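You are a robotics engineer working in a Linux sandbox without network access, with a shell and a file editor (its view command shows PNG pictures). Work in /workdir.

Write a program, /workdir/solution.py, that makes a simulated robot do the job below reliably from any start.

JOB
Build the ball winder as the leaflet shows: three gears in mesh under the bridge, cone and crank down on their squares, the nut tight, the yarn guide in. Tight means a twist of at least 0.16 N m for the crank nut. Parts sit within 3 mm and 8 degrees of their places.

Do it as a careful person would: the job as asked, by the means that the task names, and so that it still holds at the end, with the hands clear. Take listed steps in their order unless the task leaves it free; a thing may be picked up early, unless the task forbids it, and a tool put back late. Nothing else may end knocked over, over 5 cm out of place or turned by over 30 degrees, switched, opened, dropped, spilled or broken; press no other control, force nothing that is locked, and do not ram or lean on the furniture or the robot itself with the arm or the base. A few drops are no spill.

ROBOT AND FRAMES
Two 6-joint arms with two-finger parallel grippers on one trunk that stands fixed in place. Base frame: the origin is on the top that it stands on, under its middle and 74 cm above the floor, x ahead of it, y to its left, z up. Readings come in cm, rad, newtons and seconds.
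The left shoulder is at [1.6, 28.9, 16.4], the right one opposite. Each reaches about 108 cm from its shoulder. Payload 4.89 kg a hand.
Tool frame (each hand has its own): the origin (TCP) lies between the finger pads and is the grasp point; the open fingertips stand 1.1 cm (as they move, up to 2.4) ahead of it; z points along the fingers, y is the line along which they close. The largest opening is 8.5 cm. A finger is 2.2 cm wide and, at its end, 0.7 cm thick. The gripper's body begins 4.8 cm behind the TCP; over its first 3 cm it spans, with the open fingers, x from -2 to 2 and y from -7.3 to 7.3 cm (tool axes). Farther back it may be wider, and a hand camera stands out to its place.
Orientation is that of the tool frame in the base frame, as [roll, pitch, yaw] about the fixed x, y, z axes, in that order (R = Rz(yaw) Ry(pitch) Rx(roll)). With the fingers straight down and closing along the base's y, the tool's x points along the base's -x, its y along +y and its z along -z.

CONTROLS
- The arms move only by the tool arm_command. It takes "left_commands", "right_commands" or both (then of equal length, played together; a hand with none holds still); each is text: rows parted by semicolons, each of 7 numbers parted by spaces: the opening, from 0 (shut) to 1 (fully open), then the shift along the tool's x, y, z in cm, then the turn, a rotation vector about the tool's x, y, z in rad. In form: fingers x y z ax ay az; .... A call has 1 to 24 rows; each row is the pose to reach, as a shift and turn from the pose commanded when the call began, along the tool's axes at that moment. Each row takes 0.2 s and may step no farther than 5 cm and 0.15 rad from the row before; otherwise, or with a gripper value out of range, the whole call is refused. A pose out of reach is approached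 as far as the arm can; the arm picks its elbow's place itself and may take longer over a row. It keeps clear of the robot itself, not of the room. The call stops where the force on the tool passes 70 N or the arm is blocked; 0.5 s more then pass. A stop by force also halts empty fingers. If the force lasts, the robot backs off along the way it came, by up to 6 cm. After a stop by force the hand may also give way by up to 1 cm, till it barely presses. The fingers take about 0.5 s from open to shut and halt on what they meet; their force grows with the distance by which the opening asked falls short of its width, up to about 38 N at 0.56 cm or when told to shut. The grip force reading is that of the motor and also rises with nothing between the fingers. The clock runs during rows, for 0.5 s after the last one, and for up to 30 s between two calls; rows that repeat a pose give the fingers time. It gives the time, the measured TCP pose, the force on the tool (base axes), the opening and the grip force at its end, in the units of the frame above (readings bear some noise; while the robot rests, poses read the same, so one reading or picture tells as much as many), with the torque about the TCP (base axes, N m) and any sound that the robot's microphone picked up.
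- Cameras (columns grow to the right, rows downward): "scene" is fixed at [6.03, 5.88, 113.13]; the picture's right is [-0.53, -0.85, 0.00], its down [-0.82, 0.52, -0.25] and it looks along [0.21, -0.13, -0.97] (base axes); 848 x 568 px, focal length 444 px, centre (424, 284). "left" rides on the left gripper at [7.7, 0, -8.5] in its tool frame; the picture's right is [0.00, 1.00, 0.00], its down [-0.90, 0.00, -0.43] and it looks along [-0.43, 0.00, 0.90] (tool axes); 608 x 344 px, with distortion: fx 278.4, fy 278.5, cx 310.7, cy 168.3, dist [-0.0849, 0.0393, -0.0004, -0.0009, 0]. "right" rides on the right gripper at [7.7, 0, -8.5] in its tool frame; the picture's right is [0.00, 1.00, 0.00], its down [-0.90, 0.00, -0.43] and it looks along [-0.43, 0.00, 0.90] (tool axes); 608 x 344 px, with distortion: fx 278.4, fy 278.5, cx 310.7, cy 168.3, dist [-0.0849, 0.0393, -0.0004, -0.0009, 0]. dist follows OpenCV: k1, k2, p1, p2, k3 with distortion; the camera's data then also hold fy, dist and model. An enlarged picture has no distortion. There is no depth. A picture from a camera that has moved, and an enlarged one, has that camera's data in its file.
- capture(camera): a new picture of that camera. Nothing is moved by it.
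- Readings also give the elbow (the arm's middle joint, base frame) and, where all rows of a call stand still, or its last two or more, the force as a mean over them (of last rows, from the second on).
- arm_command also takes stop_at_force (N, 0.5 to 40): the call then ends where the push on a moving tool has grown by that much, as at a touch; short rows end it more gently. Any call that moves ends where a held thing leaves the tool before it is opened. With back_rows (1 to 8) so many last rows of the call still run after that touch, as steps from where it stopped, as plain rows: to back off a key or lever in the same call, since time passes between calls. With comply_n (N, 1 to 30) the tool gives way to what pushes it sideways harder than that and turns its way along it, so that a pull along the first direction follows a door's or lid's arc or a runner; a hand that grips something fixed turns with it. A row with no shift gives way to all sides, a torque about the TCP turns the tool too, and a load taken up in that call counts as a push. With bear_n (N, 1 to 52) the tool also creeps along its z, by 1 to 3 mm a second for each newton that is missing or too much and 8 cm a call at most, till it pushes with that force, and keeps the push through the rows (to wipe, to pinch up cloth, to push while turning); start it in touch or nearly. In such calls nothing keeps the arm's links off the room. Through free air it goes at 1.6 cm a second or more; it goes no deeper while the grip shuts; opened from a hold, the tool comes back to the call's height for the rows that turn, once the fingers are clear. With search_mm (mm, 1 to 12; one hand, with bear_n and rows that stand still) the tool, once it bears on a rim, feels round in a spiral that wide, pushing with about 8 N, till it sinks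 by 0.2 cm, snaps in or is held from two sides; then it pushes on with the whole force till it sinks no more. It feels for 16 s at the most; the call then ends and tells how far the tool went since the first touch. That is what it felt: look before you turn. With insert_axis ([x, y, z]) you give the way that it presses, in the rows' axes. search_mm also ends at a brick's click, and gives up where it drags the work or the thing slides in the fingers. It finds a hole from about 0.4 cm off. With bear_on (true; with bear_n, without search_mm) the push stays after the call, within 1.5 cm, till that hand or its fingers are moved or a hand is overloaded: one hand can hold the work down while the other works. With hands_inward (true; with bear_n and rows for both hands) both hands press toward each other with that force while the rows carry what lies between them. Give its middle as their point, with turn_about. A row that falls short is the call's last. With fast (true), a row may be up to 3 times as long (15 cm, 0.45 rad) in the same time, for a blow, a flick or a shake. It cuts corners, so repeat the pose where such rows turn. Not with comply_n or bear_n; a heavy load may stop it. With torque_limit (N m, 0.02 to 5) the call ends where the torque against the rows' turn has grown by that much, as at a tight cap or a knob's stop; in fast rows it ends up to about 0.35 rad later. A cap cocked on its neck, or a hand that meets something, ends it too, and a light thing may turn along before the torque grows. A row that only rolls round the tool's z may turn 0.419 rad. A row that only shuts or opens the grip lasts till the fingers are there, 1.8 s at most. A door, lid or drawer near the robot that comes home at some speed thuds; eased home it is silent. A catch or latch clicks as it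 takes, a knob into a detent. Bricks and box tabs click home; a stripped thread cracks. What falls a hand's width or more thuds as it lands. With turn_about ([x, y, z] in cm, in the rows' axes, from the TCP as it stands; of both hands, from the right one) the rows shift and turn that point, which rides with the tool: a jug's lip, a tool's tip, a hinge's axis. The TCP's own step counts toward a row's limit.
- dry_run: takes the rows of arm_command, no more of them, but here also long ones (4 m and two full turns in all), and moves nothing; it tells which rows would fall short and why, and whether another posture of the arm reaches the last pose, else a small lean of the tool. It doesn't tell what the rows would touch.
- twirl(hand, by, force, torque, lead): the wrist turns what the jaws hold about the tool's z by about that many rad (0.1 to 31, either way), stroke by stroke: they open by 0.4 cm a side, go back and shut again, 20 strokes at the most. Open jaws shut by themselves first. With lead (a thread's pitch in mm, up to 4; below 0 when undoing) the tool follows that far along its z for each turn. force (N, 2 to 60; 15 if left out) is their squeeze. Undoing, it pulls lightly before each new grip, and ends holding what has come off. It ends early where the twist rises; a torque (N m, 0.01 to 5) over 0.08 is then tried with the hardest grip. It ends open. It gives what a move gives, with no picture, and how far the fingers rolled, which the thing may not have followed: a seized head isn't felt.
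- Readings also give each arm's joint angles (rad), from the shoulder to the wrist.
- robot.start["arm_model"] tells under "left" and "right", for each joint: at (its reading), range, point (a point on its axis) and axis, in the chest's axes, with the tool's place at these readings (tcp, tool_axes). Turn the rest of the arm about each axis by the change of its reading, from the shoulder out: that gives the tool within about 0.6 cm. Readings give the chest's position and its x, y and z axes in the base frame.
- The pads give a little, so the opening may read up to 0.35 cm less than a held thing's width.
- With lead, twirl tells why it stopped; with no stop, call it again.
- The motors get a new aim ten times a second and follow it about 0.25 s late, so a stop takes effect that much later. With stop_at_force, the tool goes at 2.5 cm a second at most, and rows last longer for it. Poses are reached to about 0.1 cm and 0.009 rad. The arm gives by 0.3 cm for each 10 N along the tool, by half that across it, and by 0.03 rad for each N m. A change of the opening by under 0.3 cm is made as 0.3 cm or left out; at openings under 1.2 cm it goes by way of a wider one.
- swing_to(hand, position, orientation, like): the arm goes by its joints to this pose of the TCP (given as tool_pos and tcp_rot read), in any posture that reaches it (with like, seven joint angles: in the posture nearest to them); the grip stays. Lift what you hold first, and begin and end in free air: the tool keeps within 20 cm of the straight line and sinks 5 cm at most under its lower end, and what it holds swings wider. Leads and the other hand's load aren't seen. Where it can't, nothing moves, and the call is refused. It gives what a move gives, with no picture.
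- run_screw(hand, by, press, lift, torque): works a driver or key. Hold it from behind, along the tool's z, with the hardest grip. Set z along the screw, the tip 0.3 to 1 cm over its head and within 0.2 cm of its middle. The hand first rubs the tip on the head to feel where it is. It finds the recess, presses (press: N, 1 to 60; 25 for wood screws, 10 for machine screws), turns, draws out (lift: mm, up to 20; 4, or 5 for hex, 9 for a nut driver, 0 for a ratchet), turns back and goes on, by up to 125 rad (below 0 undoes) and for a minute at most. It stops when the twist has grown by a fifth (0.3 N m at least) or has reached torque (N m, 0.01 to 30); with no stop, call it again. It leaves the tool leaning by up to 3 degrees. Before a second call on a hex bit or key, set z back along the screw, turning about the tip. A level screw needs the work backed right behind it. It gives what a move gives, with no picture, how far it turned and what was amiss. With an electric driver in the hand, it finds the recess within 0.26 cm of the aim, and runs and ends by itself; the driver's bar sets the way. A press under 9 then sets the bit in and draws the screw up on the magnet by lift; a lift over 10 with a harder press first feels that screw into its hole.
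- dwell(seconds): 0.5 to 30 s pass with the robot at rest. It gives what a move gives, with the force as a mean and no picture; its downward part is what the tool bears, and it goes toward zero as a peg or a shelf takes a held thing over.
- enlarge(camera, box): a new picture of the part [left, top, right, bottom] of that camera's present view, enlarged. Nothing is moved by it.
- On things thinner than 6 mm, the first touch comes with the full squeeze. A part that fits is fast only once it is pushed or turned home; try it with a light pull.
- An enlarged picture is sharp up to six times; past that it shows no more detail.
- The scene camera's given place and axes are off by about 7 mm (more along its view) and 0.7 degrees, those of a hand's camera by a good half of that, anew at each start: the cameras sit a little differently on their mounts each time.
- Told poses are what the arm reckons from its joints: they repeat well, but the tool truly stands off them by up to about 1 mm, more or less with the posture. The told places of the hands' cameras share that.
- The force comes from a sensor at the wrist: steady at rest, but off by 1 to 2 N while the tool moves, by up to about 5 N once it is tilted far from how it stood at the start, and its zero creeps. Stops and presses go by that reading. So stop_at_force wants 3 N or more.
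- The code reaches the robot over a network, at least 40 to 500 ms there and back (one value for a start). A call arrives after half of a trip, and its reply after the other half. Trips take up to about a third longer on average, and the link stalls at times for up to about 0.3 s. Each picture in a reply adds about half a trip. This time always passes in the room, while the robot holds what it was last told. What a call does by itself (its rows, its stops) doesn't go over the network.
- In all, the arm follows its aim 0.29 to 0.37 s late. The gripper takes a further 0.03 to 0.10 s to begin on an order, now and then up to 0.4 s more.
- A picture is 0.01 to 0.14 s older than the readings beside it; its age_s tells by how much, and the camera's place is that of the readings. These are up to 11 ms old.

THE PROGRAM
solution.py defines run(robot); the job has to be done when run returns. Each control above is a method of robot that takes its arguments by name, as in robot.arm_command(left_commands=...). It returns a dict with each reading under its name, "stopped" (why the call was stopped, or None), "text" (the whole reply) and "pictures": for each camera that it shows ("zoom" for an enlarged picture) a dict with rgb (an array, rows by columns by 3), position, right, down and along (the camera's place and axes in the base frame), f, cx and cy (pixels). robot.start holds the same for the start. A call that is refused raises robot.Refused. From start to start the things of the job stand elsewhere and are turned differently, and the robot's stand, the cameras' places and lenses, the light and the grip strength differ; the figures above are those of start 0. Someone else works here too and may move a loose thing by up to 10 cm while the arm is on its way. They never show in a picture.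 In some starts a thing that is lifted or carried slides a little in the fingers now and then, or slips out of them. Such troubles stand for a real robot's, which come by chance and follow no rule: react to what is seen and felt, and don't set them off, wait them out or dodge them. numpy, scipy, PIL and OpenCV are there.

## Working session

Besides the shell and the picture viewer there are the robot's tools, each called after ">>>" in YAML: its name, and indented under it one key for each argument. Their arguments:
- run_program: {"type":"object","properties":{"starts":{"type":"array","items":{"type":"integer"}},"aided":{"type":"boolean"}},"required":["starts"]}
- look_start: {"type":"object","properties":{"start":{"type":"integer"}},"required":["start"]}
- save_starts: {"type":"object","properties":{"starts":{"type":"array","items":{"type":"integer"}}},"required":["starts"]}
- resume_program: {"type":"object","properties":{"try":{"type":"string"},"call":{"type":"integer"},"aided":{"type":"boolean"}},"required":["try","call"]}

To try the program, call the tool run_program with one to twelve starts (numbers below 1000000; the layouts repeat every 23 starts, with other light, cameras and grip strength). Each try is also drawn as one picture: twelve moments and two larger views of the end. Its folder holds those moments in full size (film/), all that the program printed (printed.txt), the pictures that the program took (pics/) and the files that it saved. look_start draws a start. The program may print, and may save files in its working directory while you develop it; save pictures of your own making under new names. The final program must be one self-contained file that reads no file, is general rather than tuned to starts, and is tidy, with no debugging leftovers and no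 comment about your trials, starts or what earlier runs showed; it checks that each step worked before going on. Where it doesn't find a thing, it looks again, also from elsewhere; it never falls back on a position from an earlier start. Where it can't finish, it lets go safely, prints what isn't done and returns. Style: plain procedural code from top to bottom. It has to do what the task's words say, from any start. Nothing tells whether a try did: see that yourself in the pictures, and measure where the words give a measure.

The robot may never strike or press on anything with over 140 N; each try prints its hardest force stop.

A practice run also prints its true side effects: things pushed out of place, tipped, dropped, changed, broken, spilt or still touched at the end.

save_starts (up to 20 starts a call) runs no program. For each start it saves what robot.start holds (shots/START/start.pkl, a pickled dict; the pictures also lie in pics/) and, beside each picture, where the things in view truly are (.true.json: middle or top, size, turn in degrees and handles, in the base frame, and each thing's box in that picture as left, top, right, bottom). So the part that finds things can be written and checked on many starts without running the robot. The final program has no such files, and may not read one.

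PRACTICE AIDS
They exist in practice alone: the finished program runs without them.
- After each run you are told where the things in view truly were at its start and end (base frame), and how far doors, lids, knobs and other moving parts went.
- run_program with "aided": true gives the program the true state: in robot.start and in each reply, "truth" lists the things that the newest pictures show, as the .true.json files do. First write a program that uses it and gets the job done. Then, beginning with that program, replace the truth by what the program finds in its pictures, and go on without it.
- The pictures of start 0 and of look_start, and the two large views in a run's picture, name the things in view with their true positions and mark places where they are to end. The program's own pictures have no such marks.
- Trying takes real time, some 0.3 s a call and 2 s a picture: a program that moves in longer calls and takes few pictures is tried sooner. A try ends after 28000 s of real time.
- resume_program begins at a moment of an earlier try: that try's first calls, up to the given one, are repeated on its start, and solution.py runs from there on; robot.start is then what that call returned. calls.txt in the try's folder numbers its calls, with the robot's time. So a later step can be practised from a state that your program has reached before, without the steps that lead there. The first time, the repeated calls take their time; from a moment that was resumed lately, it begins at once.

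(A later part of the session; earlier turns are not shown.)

```bash
cd /workdir && cat devlib.py base_lib.py t2.py t4.py t5.py
```

```text
import pickle, numpy as np, cv2
exec(open('/workdir/src/a_geom.py').read())
def load(path):
    out=[]
    for p in pickle.load(open(path,'rb')):
        p=dict(p); R=np.array([p['right'],p['down'],p['along']]).T
        p['told']=pose(p['position'],Rotation.from_matrix(R).as_matrix()); out.append(p)
    return out
def ortho(s,cam,z,cx,cy,hw,hh,ppc=60,grid=1.0):
    # picture: right = -y, up = +x
    ys=cy+hw-np.arange(int(2*hw*ppc))/ppc; xs=cx+hh-np.arange(int(2*hh*ppc))/ppc
    Y,X=np.meshgrid(ys,xs); q=apply(inv(cam),np.stack([X,Y,np.full_like(X,z)],-1))
    im=cv2.remap(s['rgb'],(s['cx']+s['f']*q[...,0]/q[...,2]).astype('f4'),(s['cy']+s['f']*q[...,1]/q[...,2]).astype('f4'),cv2.INTER_CUBIC)
    for g in np.arange(-20,20.1,grid):
        u=int(round((hw-g)*ppc)); v=int(round((hh-g)*ppc))
        if 0<=u<im.shape[1]: im[::3,u]=(255,0,255) if abs(g)<1e-6 else (0,255,255)
        if 0<=v<im.shape[0]: im[v,::3]=(255,0,255) if abs(g)<1e-6 else (0,255,255)
    return im
def ray(s,cam,u,v): return cam[:3,3], unit(cam[:3,:3]@[(u-s['cx'])/s['f'],(v-s['cy'])/s['f'],1])
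def tri(rays):
    A=sum(np.eye(3)-np.outer(d,d) for o,d in rays); b=sum((np.eye(3)-np.outer(d,d))@o for o,d in rays)
    x=np.linalg.solve(A,b); return x,[round(float(np.linalg.norm(np.cross(x-o,d))),3) for o,d in rays]
exec(open('/workdir/src/c_fit.py').read())
def prep(s,cam=None):
    s['pose']=s['told'] if cam is None else cam
    s['lab']=cv2.GaussianBlur(cv2.cvtColor(s['rgb'].astype('f4')/255,cv2.COLOR_RGB2Lab),(0,0),0.8)
    s.setdefault('hiding',[]); return s
def draw(s,items,scale=1,others=(),rot=True):
    im=cv2.resize(s['rgb'],None,fx=scale,fy=scale,interpolation=cv2.INTER_CUBIC)
    for shape,T in items:
        p,t,w=visible_edges(shape,T,s,others)
        if not len(p): continue
        for u,v in (project(s,apply(T,p))+0.5)*scale-0.5:
            cv2.circle(im,(int(u*16),int(v*16)),12,(0,255,0) if shape.get('name')!='base' else (255,0,255),-1,cv2.LINE_AA,4)
    return im[::-1,::-1].copy() if rot else im
from mont import mont
from scipy.spatial import cKDTree
def fit_dims(build,dims,free,T,shots,cams=None,fitcam=False,reaches=(10,6,4,3),fixpose=(),per_shot=False,verbose=True):
    """joint fit of named dims, pose and (optionally) a shared camera correction"""
    dims=dict(dims); D=np.eye(4) if cams is None else cams
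    for reach in reaches:
      for it in range(2):
        shape=build(dims); A=[];B=[]
        var=[build({**dims,k:dims[k]+0.004}) for k in free]
        centre=apply(T,shape['middle'])
        for si,s in enumerate(shots):
            s['pose']=s['told']@D@s.get('own',np.eye(4))
            e=visible_edges(shape,T,s)
            if len(e[0])<5: continue
            P=apply(T,e[0]); across,off,clear=match_edges(s,P,e[1]@T[:3,:3].T,reach)
            w=np.sqrt(e[2]*clear/(1+(off/(0.35*reach))**2))
            rows,b=edge_equations(s,T,e,reach,centre)
            rc,_=edge_equations(s,T,e,reach,s['pose'][:3,3]); Rc=s['pose'][:3,:3]
            rc=-np.c_[rc[:,:3]@Rc,rc[:,3:]@Rc]
            uv=project(s,P); Jd=np.zeros((len(P),len(free)))
            for j,v in enumerate(var):
                d,i=cKDTree(np.c_[v['point'],0.05*np.abs(v['tangent'])]).query(np.c_[e[0],0.05*np.abs(e[1])])
                dp=v['point'][i]-e[0]; dp-=e[1]*(dp*e[1]).sum(1,keepdims=True); dp[np.linalg.norm(dp,axis=1)>0.012]=0
                Jd[:,j]=((project(s,apply(T,e[0]+dp))-uv)*across).sum(1)/0.004*w
            own=np.zeros((len(P),6*len(shots))); 
            if per_shot: own[:,6*si:6*si+6]=rc
            A.append(np.c_[rows,rc*fitcam,Jd,own]); B.append(b)
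        A=np.vstack(A);B=np.concatenate(B); n=A.shape[1]
        for k in fixpose: A[:,k]=0
        pri=np.zeros((6*len(shots),n)); pb=np.zeros(6*len(shots)); wv=np.array([40]*3+[1200]*3)*1.0
        for si,s in enumerate(shots):
            pri[6*si:6*si+6,12+len(free)+6*si:12+len(free)+6*si+6]=np.diag(wv); pb[6*si:6*si+6]=-wv*to_vector(s.get('own',np.eye(4)))
        x=np.linalg.lstsq(np.vstack([A,pri,np.eye(n)*6]),np.r_[B,pb*per_shot,np.zeros(n)],rcond=None)[0]
        T=moved(T,x[:6],centre); D=D@from_vector(x[6:12])
        for j,k in enumerate(free): dims[k]+=x[12+j]
        if per_shot:
            for si,s in enumerate(shots): s['own']=s.get('own',np.eye(4))@from_vector(x[12+len(free)+6*si:][:6])
      if verbose: print(reach,'rms',np.sqrt((B**2).mean()).round(3),'sup',round(edge_support(build(dims),T,shots),3))
    for s in shots: s['pose']=s['told']@D@s.get('own',np.eye(4))
    return dims,T,D
np.set_printoptions(suppress=True,linewidth=160)
def fingers(T,w):
    tip=1.1+np.sqrt(5.75**2-(w/2-0.55)**2)-4.4
    return move_planes(T,[planes_of(np.vstack([rect(1.25,0.45,tip+0.1,0,s*(w/2+0.4)),rect(1.25,0.75,tip-0.6,0,s*(w/2+0.7)),rect(1.3,0.9,tip-4,0,s*(w/2+0.85))])) for s in(1,-1)])
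def rd(d): return {k:round(float(v),3) for k,v in d.items()}
import numpy as np, pickle, time
from scipy.spatial.transform import Rotation as Rot
def Rof(r,h): return Rot.from_euler('xyz',r[h+'_tcp_rot']).as_matrix()
def Pof(r,h): return np.array(r[h+'_tool_pos'],float)
def down(yaw,tilt=0.0):
    return (Rot.from_euler('z',yaw,degrees=True)*Rot.from_euler('y',180+tilt,degrees=True)).as_matrix()
S={}
def goto(robot,h,p,R,g=1.0,step=4.5,**kw):
    while True:
        r=S['r']; p0,R0=Pof(r,h),Rof(r,h)
        d=R0.T@(np.array(p,float)-p0); w=Rot.from_matrix(R0.T@R).as_rotvec()
        n=int(max(1,np.ceil(np.linalg.norm(d)/step),np.ceil(np.linalg.norm(w)/0.14)))
        m=min(n,24)
        rows=';'.join(' '.join('%.4f'%v for v in [g,*(d*k/n),*(w*k/n)]) for k in range(1,m+1))
        S['r']=robot.arm_command(**{h+'_commands':rows},**kw)
        if n<=24 or S['r']['stopped']: return S['r']
SHOTS=[]
def campose(h):
    r=S['r']; p,R=Pof(r,h),Rof(r,h)
    return p+R@[7.7,0,-8.5], R@np.array([[0,1,0],[-0.9028,0,-0.43],[-0.43,0,0.9028]]).T
def zoom(robot,h,X,size,tag=''):
    c,Rc=campose(h); q=Rc.T@(np.array(X,float)-c)
    x,y=q[0]/q[2],q[1]/q[2]; r2=x*x+y*y; k=1-0.0849*r2+0.0393*r2*r2
    u,v=310.7+278.4*x*k,168.3+278.4*y*k
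    hh=max(28.7,278.4*size/2/q[2]); hh=min(hh,172); hw=hh*608/344
    u=np.clip(u,hw,608-hw); v=np.clip(v,hh,344-hh)
    r=robot.enlarge(camera=h,box=[int(round(a)) for a in (u-hw,v-hh,u+hw,v+hh)])
    p=dict(r['pictures']['zoom']); p.update(tag=tag,hand=h,P=Pof(S['r'],h),R=Rof(S['r'],h),width=S['r'][h+'_width'])
    SHOTS.append(p); return p
def view(robot,h,X,dist,yaw,tilt=0,g=1.0,off=0.0):
    R=down(yaw,tilt)
    a=np.array([-0.43,0,0.9028])+off*np.array([0.9028,0,0.43]); a/=np.linalg.norm(a)
    p=np.array(X,float)-R@a*dist-R@[7.7,0,-8.5]
    goto(robot,h,p,R,g); S['r']=robot.dwell(seconds=0.5)
    print('view',h,np.round(p,1),np.round(Pof(S['r'],h),1),S['r']['stopped'])
def save():
    pickle.dump(SHOTS,open('shots.pkl','wb'))
from devlib import *
S=[prep(s) for s in load('runs/005_start1/shots.pkl')]
d=dict(top=2.2,wash=2.35,rw=0.9,ra=0.4,rt=0.28,ch=0.12,yL=5.8,yI=-0.5,ySm=-4.7,zL=8.5,zI=4.78,zS=6.95,yR=-7.85,yP=10.9,rp=0.8,zp=5.0,rd=0.3,rdt=0.16,zd=5.8,chd=0.15,ys=-11.45,hs=1.2,hsx=1.2,zs=4.0,hx=0.52,hy=0.37,L=13.0,W=4.8)
def build(d):
    so=[]
    for y,z in (('yL','zL'),('yI','zI'),('ySm','zS')):
        so+=[lathe([(d['rw'],d['top']-0.05),(d['rw'],d['wash'])],0,d[y]), lathe([(d['ra'],d['wash']-0.03),(d['ra'],d[z]-d['ch']),(d['rt'],d[z])],0,d[y],24)]
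    for y in ('yR','yP'):
        so+=[lathe([(d['rp'],d['top']-0.05),(d['rp'],d['zp'])],0,d[y]),lathe([(d['rd'],d['zp']-0.03),(d['rd'],d['zd']-d['chd']),(d['rdt'],d['zd'])],0,d[y],24)]
    sm=[rounded(d['W'],d['L'],0.9,d['top'],0.1),rounded(d['hsx'],d['hs'],1.5,d['zs'],0.1,0,d['ys'])]
    sh=make_shape(so,sm,[(rect(d['hx'],d['hy'],d['zs'],0,d['ys']),UP)]); sh['name']='base'; return sh
T=shift(22.75,-3,0)
B=S[:8]
d,T,D=fit_dims(build,d,['yL','yI','ySm','yR','yP','ys','rw','rp','wash','zI','zS','zp','zd','zs'],T,B,fitcam=True,fixpose=(3,4),reaches=(16,12,8,6))
d,T,D=fit_dims(build,d,[k for k in d if k not in('zL','W','L')],T,B,cams=D,fitcam=True,fixpose=(3,4),per_shot=True,reaches=(6,5,4,3))
print({k:round(v,3) for k,v in d.items()}); print(to_vector(T).round(4),to_vector(D).round(4))
for s in B: print(to_vector(s['own']).round(4))
mont([draw(s,[(build(d),T)]) for s in B],'v/a.png',3)
pickle.dump((d,T,D),open('base1.pkl','wb'))
from devlib import *
cal=pickle.load(open('cal1.pkl','rb'))
S=[prep(s) for s in load('runs/005_start1/shots.pkl')+load('runs/007_start1/shots.pkl')]
for s in S:
    s['told']=s['told']@cal[s['hand']][2]; s['pose']=s['told']; s['hiding']=fingers(pose(s['P'],s['R']),s['width'])
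    if 'other' in s: s['hiding']+=fingers(pose(*s['other'][:2]),s['other'][2])
def tooth(d,root,tip):
    side=[(root-0.06,d['tw']),(root+d['tm'],d['tw2']),(tip,d['tt'])]
    P=[(x,s*y,z) for x,y in side for s in(1,-1) for z in (d['roof'],d['h']-d['roof'])]
    P+=[(x,s*d['tr'],z) for x in (root-0.06,tip-d['tb']) for s in (1,-1) for z in (0,d['h'])]
    return np.array(P)
def gear(d):
    n=int(d['n']); so=[lathe([(d['root'],0),(d['root'],d['h'])],n=48)]+[apply(spin(360*k/n),tooth(d,d['root'],d['tip'])) for k in range(n)]
    so.append(lathe([(d['rh'],d['h']-0.05),(d['rh'],d['zh']-d['ch']),(d['rh']-d['ch'],d['zh'])]))
    top=d['zh']
    if 'sq' in d:
        top=d['top']; so.append(np.vstack([rect(d['sq'],d['sq'],d['zh']-0.05),rect(d['sq'],d['sq'],top-d['cs']),rect(d['sq']-d['cw'],d['sq']-d['cw'],top)]))
    return make_shape(so,rims=[(ring(d['bore'],top),UP)],spacing=0.12)
g=dict(tw=0.17,tm=0.25,tw2=0.16,tt=0.05,roof=0.12,tr=0.05,tb=0.03,h=1.0,rh=1.0,ch=0.1,bore=0.43)
G={'large':(dict(g,n=24,root=3.25,tip=3.85,zh=3.6,sq=0.65,cs=0.12,cw=0.1,top=4.8),shift(23.3,23.1,0.95)@spin(-158)),
'idler':(dict(g,n=18,root=2.35,tip=2.95,zh=2.4),shift(34.2,34.5,0.95)@spin(-52)),
'small':(dict(g,n=10,root=1.15,tip=1.75,zh=3.6,sq=0.65,cs=0.12,cw=0.1,top=4.8),shift(40.3,3.4,0.9)@spin(-161))}
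ims=[]
for k,(d,T) in G.items():
    B=[s for s in S if s['tag']==k]
    T=fit_edges(gear(d),T,B,slack=(0.2,0.15,0.1))
    d,T,_=fit_dims(gear,d,[x for x in d if x in('root','tip','zh','rh','h','sq','bore')],T,B,reaches=(10,7,5),verbose=False,per_shot=True)
    d,T,_=fit_dims(gear,d,[x for x in d if x not in('n','top','tm')],T,B,reaches=(5,4,3),per_shot=True)
    print(k,rd(d),to_vector(T).round(3),heading(T))
    ims+=[draw(s,[(gear(d),T)],1.5) for s in B]
mont(ims,'v/a.png',2)
from devlib import *
cal=pickle.load(open('cal1.pkl','rb'))
S=[prep(s) for s in load('runs/005_start1/shots.pkl')+load('runs/007_start1/shots.pkl')]
for s in S:
    s['told']=s['told']@cal[s['hand']][2]; s['pose']=s['told']; s['hiding']=fingers(pose(s['P'],s['R']),s['width'])
    if 'other' in s: s['hiding']+=fingers(pose(*s['other'][:2]),s['other'][2])
def bridge(d):
    rims=[]
    for y,r in ((d['yR'],d['rs']),(d['yP'],d['rs']),(d['yS'],d['rb']),(d['yL'],d['rb'])):
        rims+=[(ring(r+d['ch'],d['h'],0,y),UP),(ring(r,d['h']-d['ch'],0,y),UP)]
    sh=make_shape([],[rounded(d['W'],d['L'],0,d['h'],d['r'])],[(p+[0,0,0],n) for p,n in rims[::2]],spacing=0.2); return sh
def cone(d):
    return make_shape([lathe([(d['R'],0),(d['R'],d['h'])],n=48),lathe([(d['r0'],d['h']-0.02),(d['r1'],d['z1']),(d['r2'],8.0)],n=48)],rims=[(rect(d['sq'],d['sq'],0),-UP)],spacing=0.2)
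def crank(d):
    return make_shape([],[rounded(d['L'],d['W'],0,d['h'],d['r'],d['xc']),lathe([(d['k0'],d['h']-0.02),(d['k'],d['z1']),(d['k'],d['z2']),(d['k2'],d['z3']),(d['k3'],4.4)],d['xk'],0,24)],[(rect(d['sq'],d['sq'],d['h']),UP),(rect(d['sb'],d['sb'],0),-UP)],spacing=0.15)
def nut(d):
    a=np.arange(16)*np.pi/8
    return make_shape([lathe([(d['r']-d['c'],d['z0']),(d['r'],d['z0']+d['c']),(d['r'],1.9-d['c']),(d['r']-d['c'],1.9)],n=16),lathe([(d['rb'],0),(d['rb'],d['z0']+0.02)],n=24)],rims=[(ring(d['rh'],1.9,n=16),UP)],spacing=0.1)
def guide(d):
    beads=[]
    for k in range(12):
        a=np.radians([30*k,30*k+30]); b=np.arange(8)*np.pi/4
        beads.append(np.array([((d['R']+d['w']*np.cos(t))*np.cos(u),d['w']*np.sin(t),d['zc']+(d['R']+d['w']*np.cos(t))*np.sin(u)) for u in a for t in b]))
    return make_shape([],[rounded(d['a'],d['b'],d['z0'],d['z1'],0.08),np.vstack([rect(d['ta']-d['c'],d['tb']-d['c'],0),block(d['ta'],d['tb'],d['c'],d['z0']+0.02)])]+beads,spacing=0.15)
ims=[]
def go(build,d,groups,free,first,reach=(10,7,5)):
    Ts=[T for T,B in groups]
    for rep in range(2):
      for i,(T,B) in enumerate(groups):
        if rep==0: Ts[i]=fit_edges(build(d),T,B,slack=(0.25,0.15,0.1))
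        d1,Ts[i],_=fit_dims(build,d,free[i],Ts[i],B,reaches=reach if rep==0 else (4,3),verbose=False,per_shot=len(B)>1)
        d=d1
        if rep: print(build.__name__,i,rd(d),to_vector(Ts[i]).round(3),round(heading(Ts[i]),1),round(edge_support(build(d),Ts[i],B),2))
    for T,(_,B) in zip(Ts,groups): ims.extend(draw(s,[(build(d),T)]) for s in B[:2])
tag=lambda t,h=None:[s for s in S if s['tag']==t and h in(None,s['hand'])]
B=tag('bridge')+[tag('cal','right')[i] for i in (1,3,4)]
go(bridge,dict(W=1.9,L=10.65,h=0.9,r=0.1,yR=-9.48,yP=9.48,yS=-6.29,yL=4.37,rs=0.33,rb=1.18,ch=0.12),[(shift(34.2,-2.97,1.75),B)],[['W','L','yR','yP','yS','yL','rs','rb']],0)
def held(s,world,P0): # pose of the held part in the picture s
    H=pose(*s['other'][:2]) if 'other' in s else pose(s['P'],s['R'])
    return H@inv(P0)@world
def dn(yaw): return (spin(yaw)@turn((0,1,0),180))[:3,:3]
W=shift(33.6,-21.2,0.9)@spin(-78); P0=pose([33.64,-21.23,8.32],dn(0)); o=tag('cone_other')
go(cone,dict(R=4.0,h=0.4,r0=2.1,r1=1.75,z1=7.6,r2=1.4,sq=0.85),[(held(o[0],W,P0),[o[0]]),(held(o[1],W,P0),[o[1]]),(W,tag('cone')),(held(tag('cone_hand')[0],W,P0),tag('cone_hand'))],[['h','r0','r1','z1','r2'],['sq'],[],[]],0)
W=shift(11.8,-7.8,0)@spin(62)@shift(-2.4); P0=pose([11.57,-8.24,2.71],dn(62)); o=tag('crank_other')
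go(crank,dict(L=3.7,W=1.3,h=1.2,r=0.1,xc=2.4,k0=0.55,k=0.75,z1=2.0,z2=3.9,k2=0.6,z3=4.25,k3=0.3,xk=5.2,sq=0.8,sb=0.85),[(W,tag('crank')),(held(o[0],W,P0),[o[0]]),(held(o[1],W,P0),[o[1]]),(held(tag('crank_hand')[0],W,P0),tag('crank_hand'))],[['xk','xc','sq'],['k0','k','z1','z2','k2','z3','k3','h'],['sb'],[]],0)
W=shift(28.7,-34,1.3)@spin(-90); P0=pose([28.74,-34.01,9.02],dn(90)); o=tag('guide_other')
go(guide,dict(a=0.8,b=0.6,z0=1.4,z1=8.4,ta=0.48,tb=0.29,c=0.1,R=0.87,w=0.18,zc=9.35),[(held(o[0],W,P0),[o[0]]),(held(o[1],W,P0),[o[1]]),(W,tag('guide')),(held(tag('guide_hand')[0],W,P0),tag('guide_hand'))],[['z0','z1','tb','w'],['ta','a'],['R'],[]],0)
W=shift(23.7,-32,0.9)@spin(77)
go(nut,dict(r=1.4,c=0.1,z0=0.5,rb=0.9,rh=0.5),[(W,tag('nut')+tag('guide')[:1])],[['r','rh','c']],0)
mont(ims,'v/a.png',3)
```

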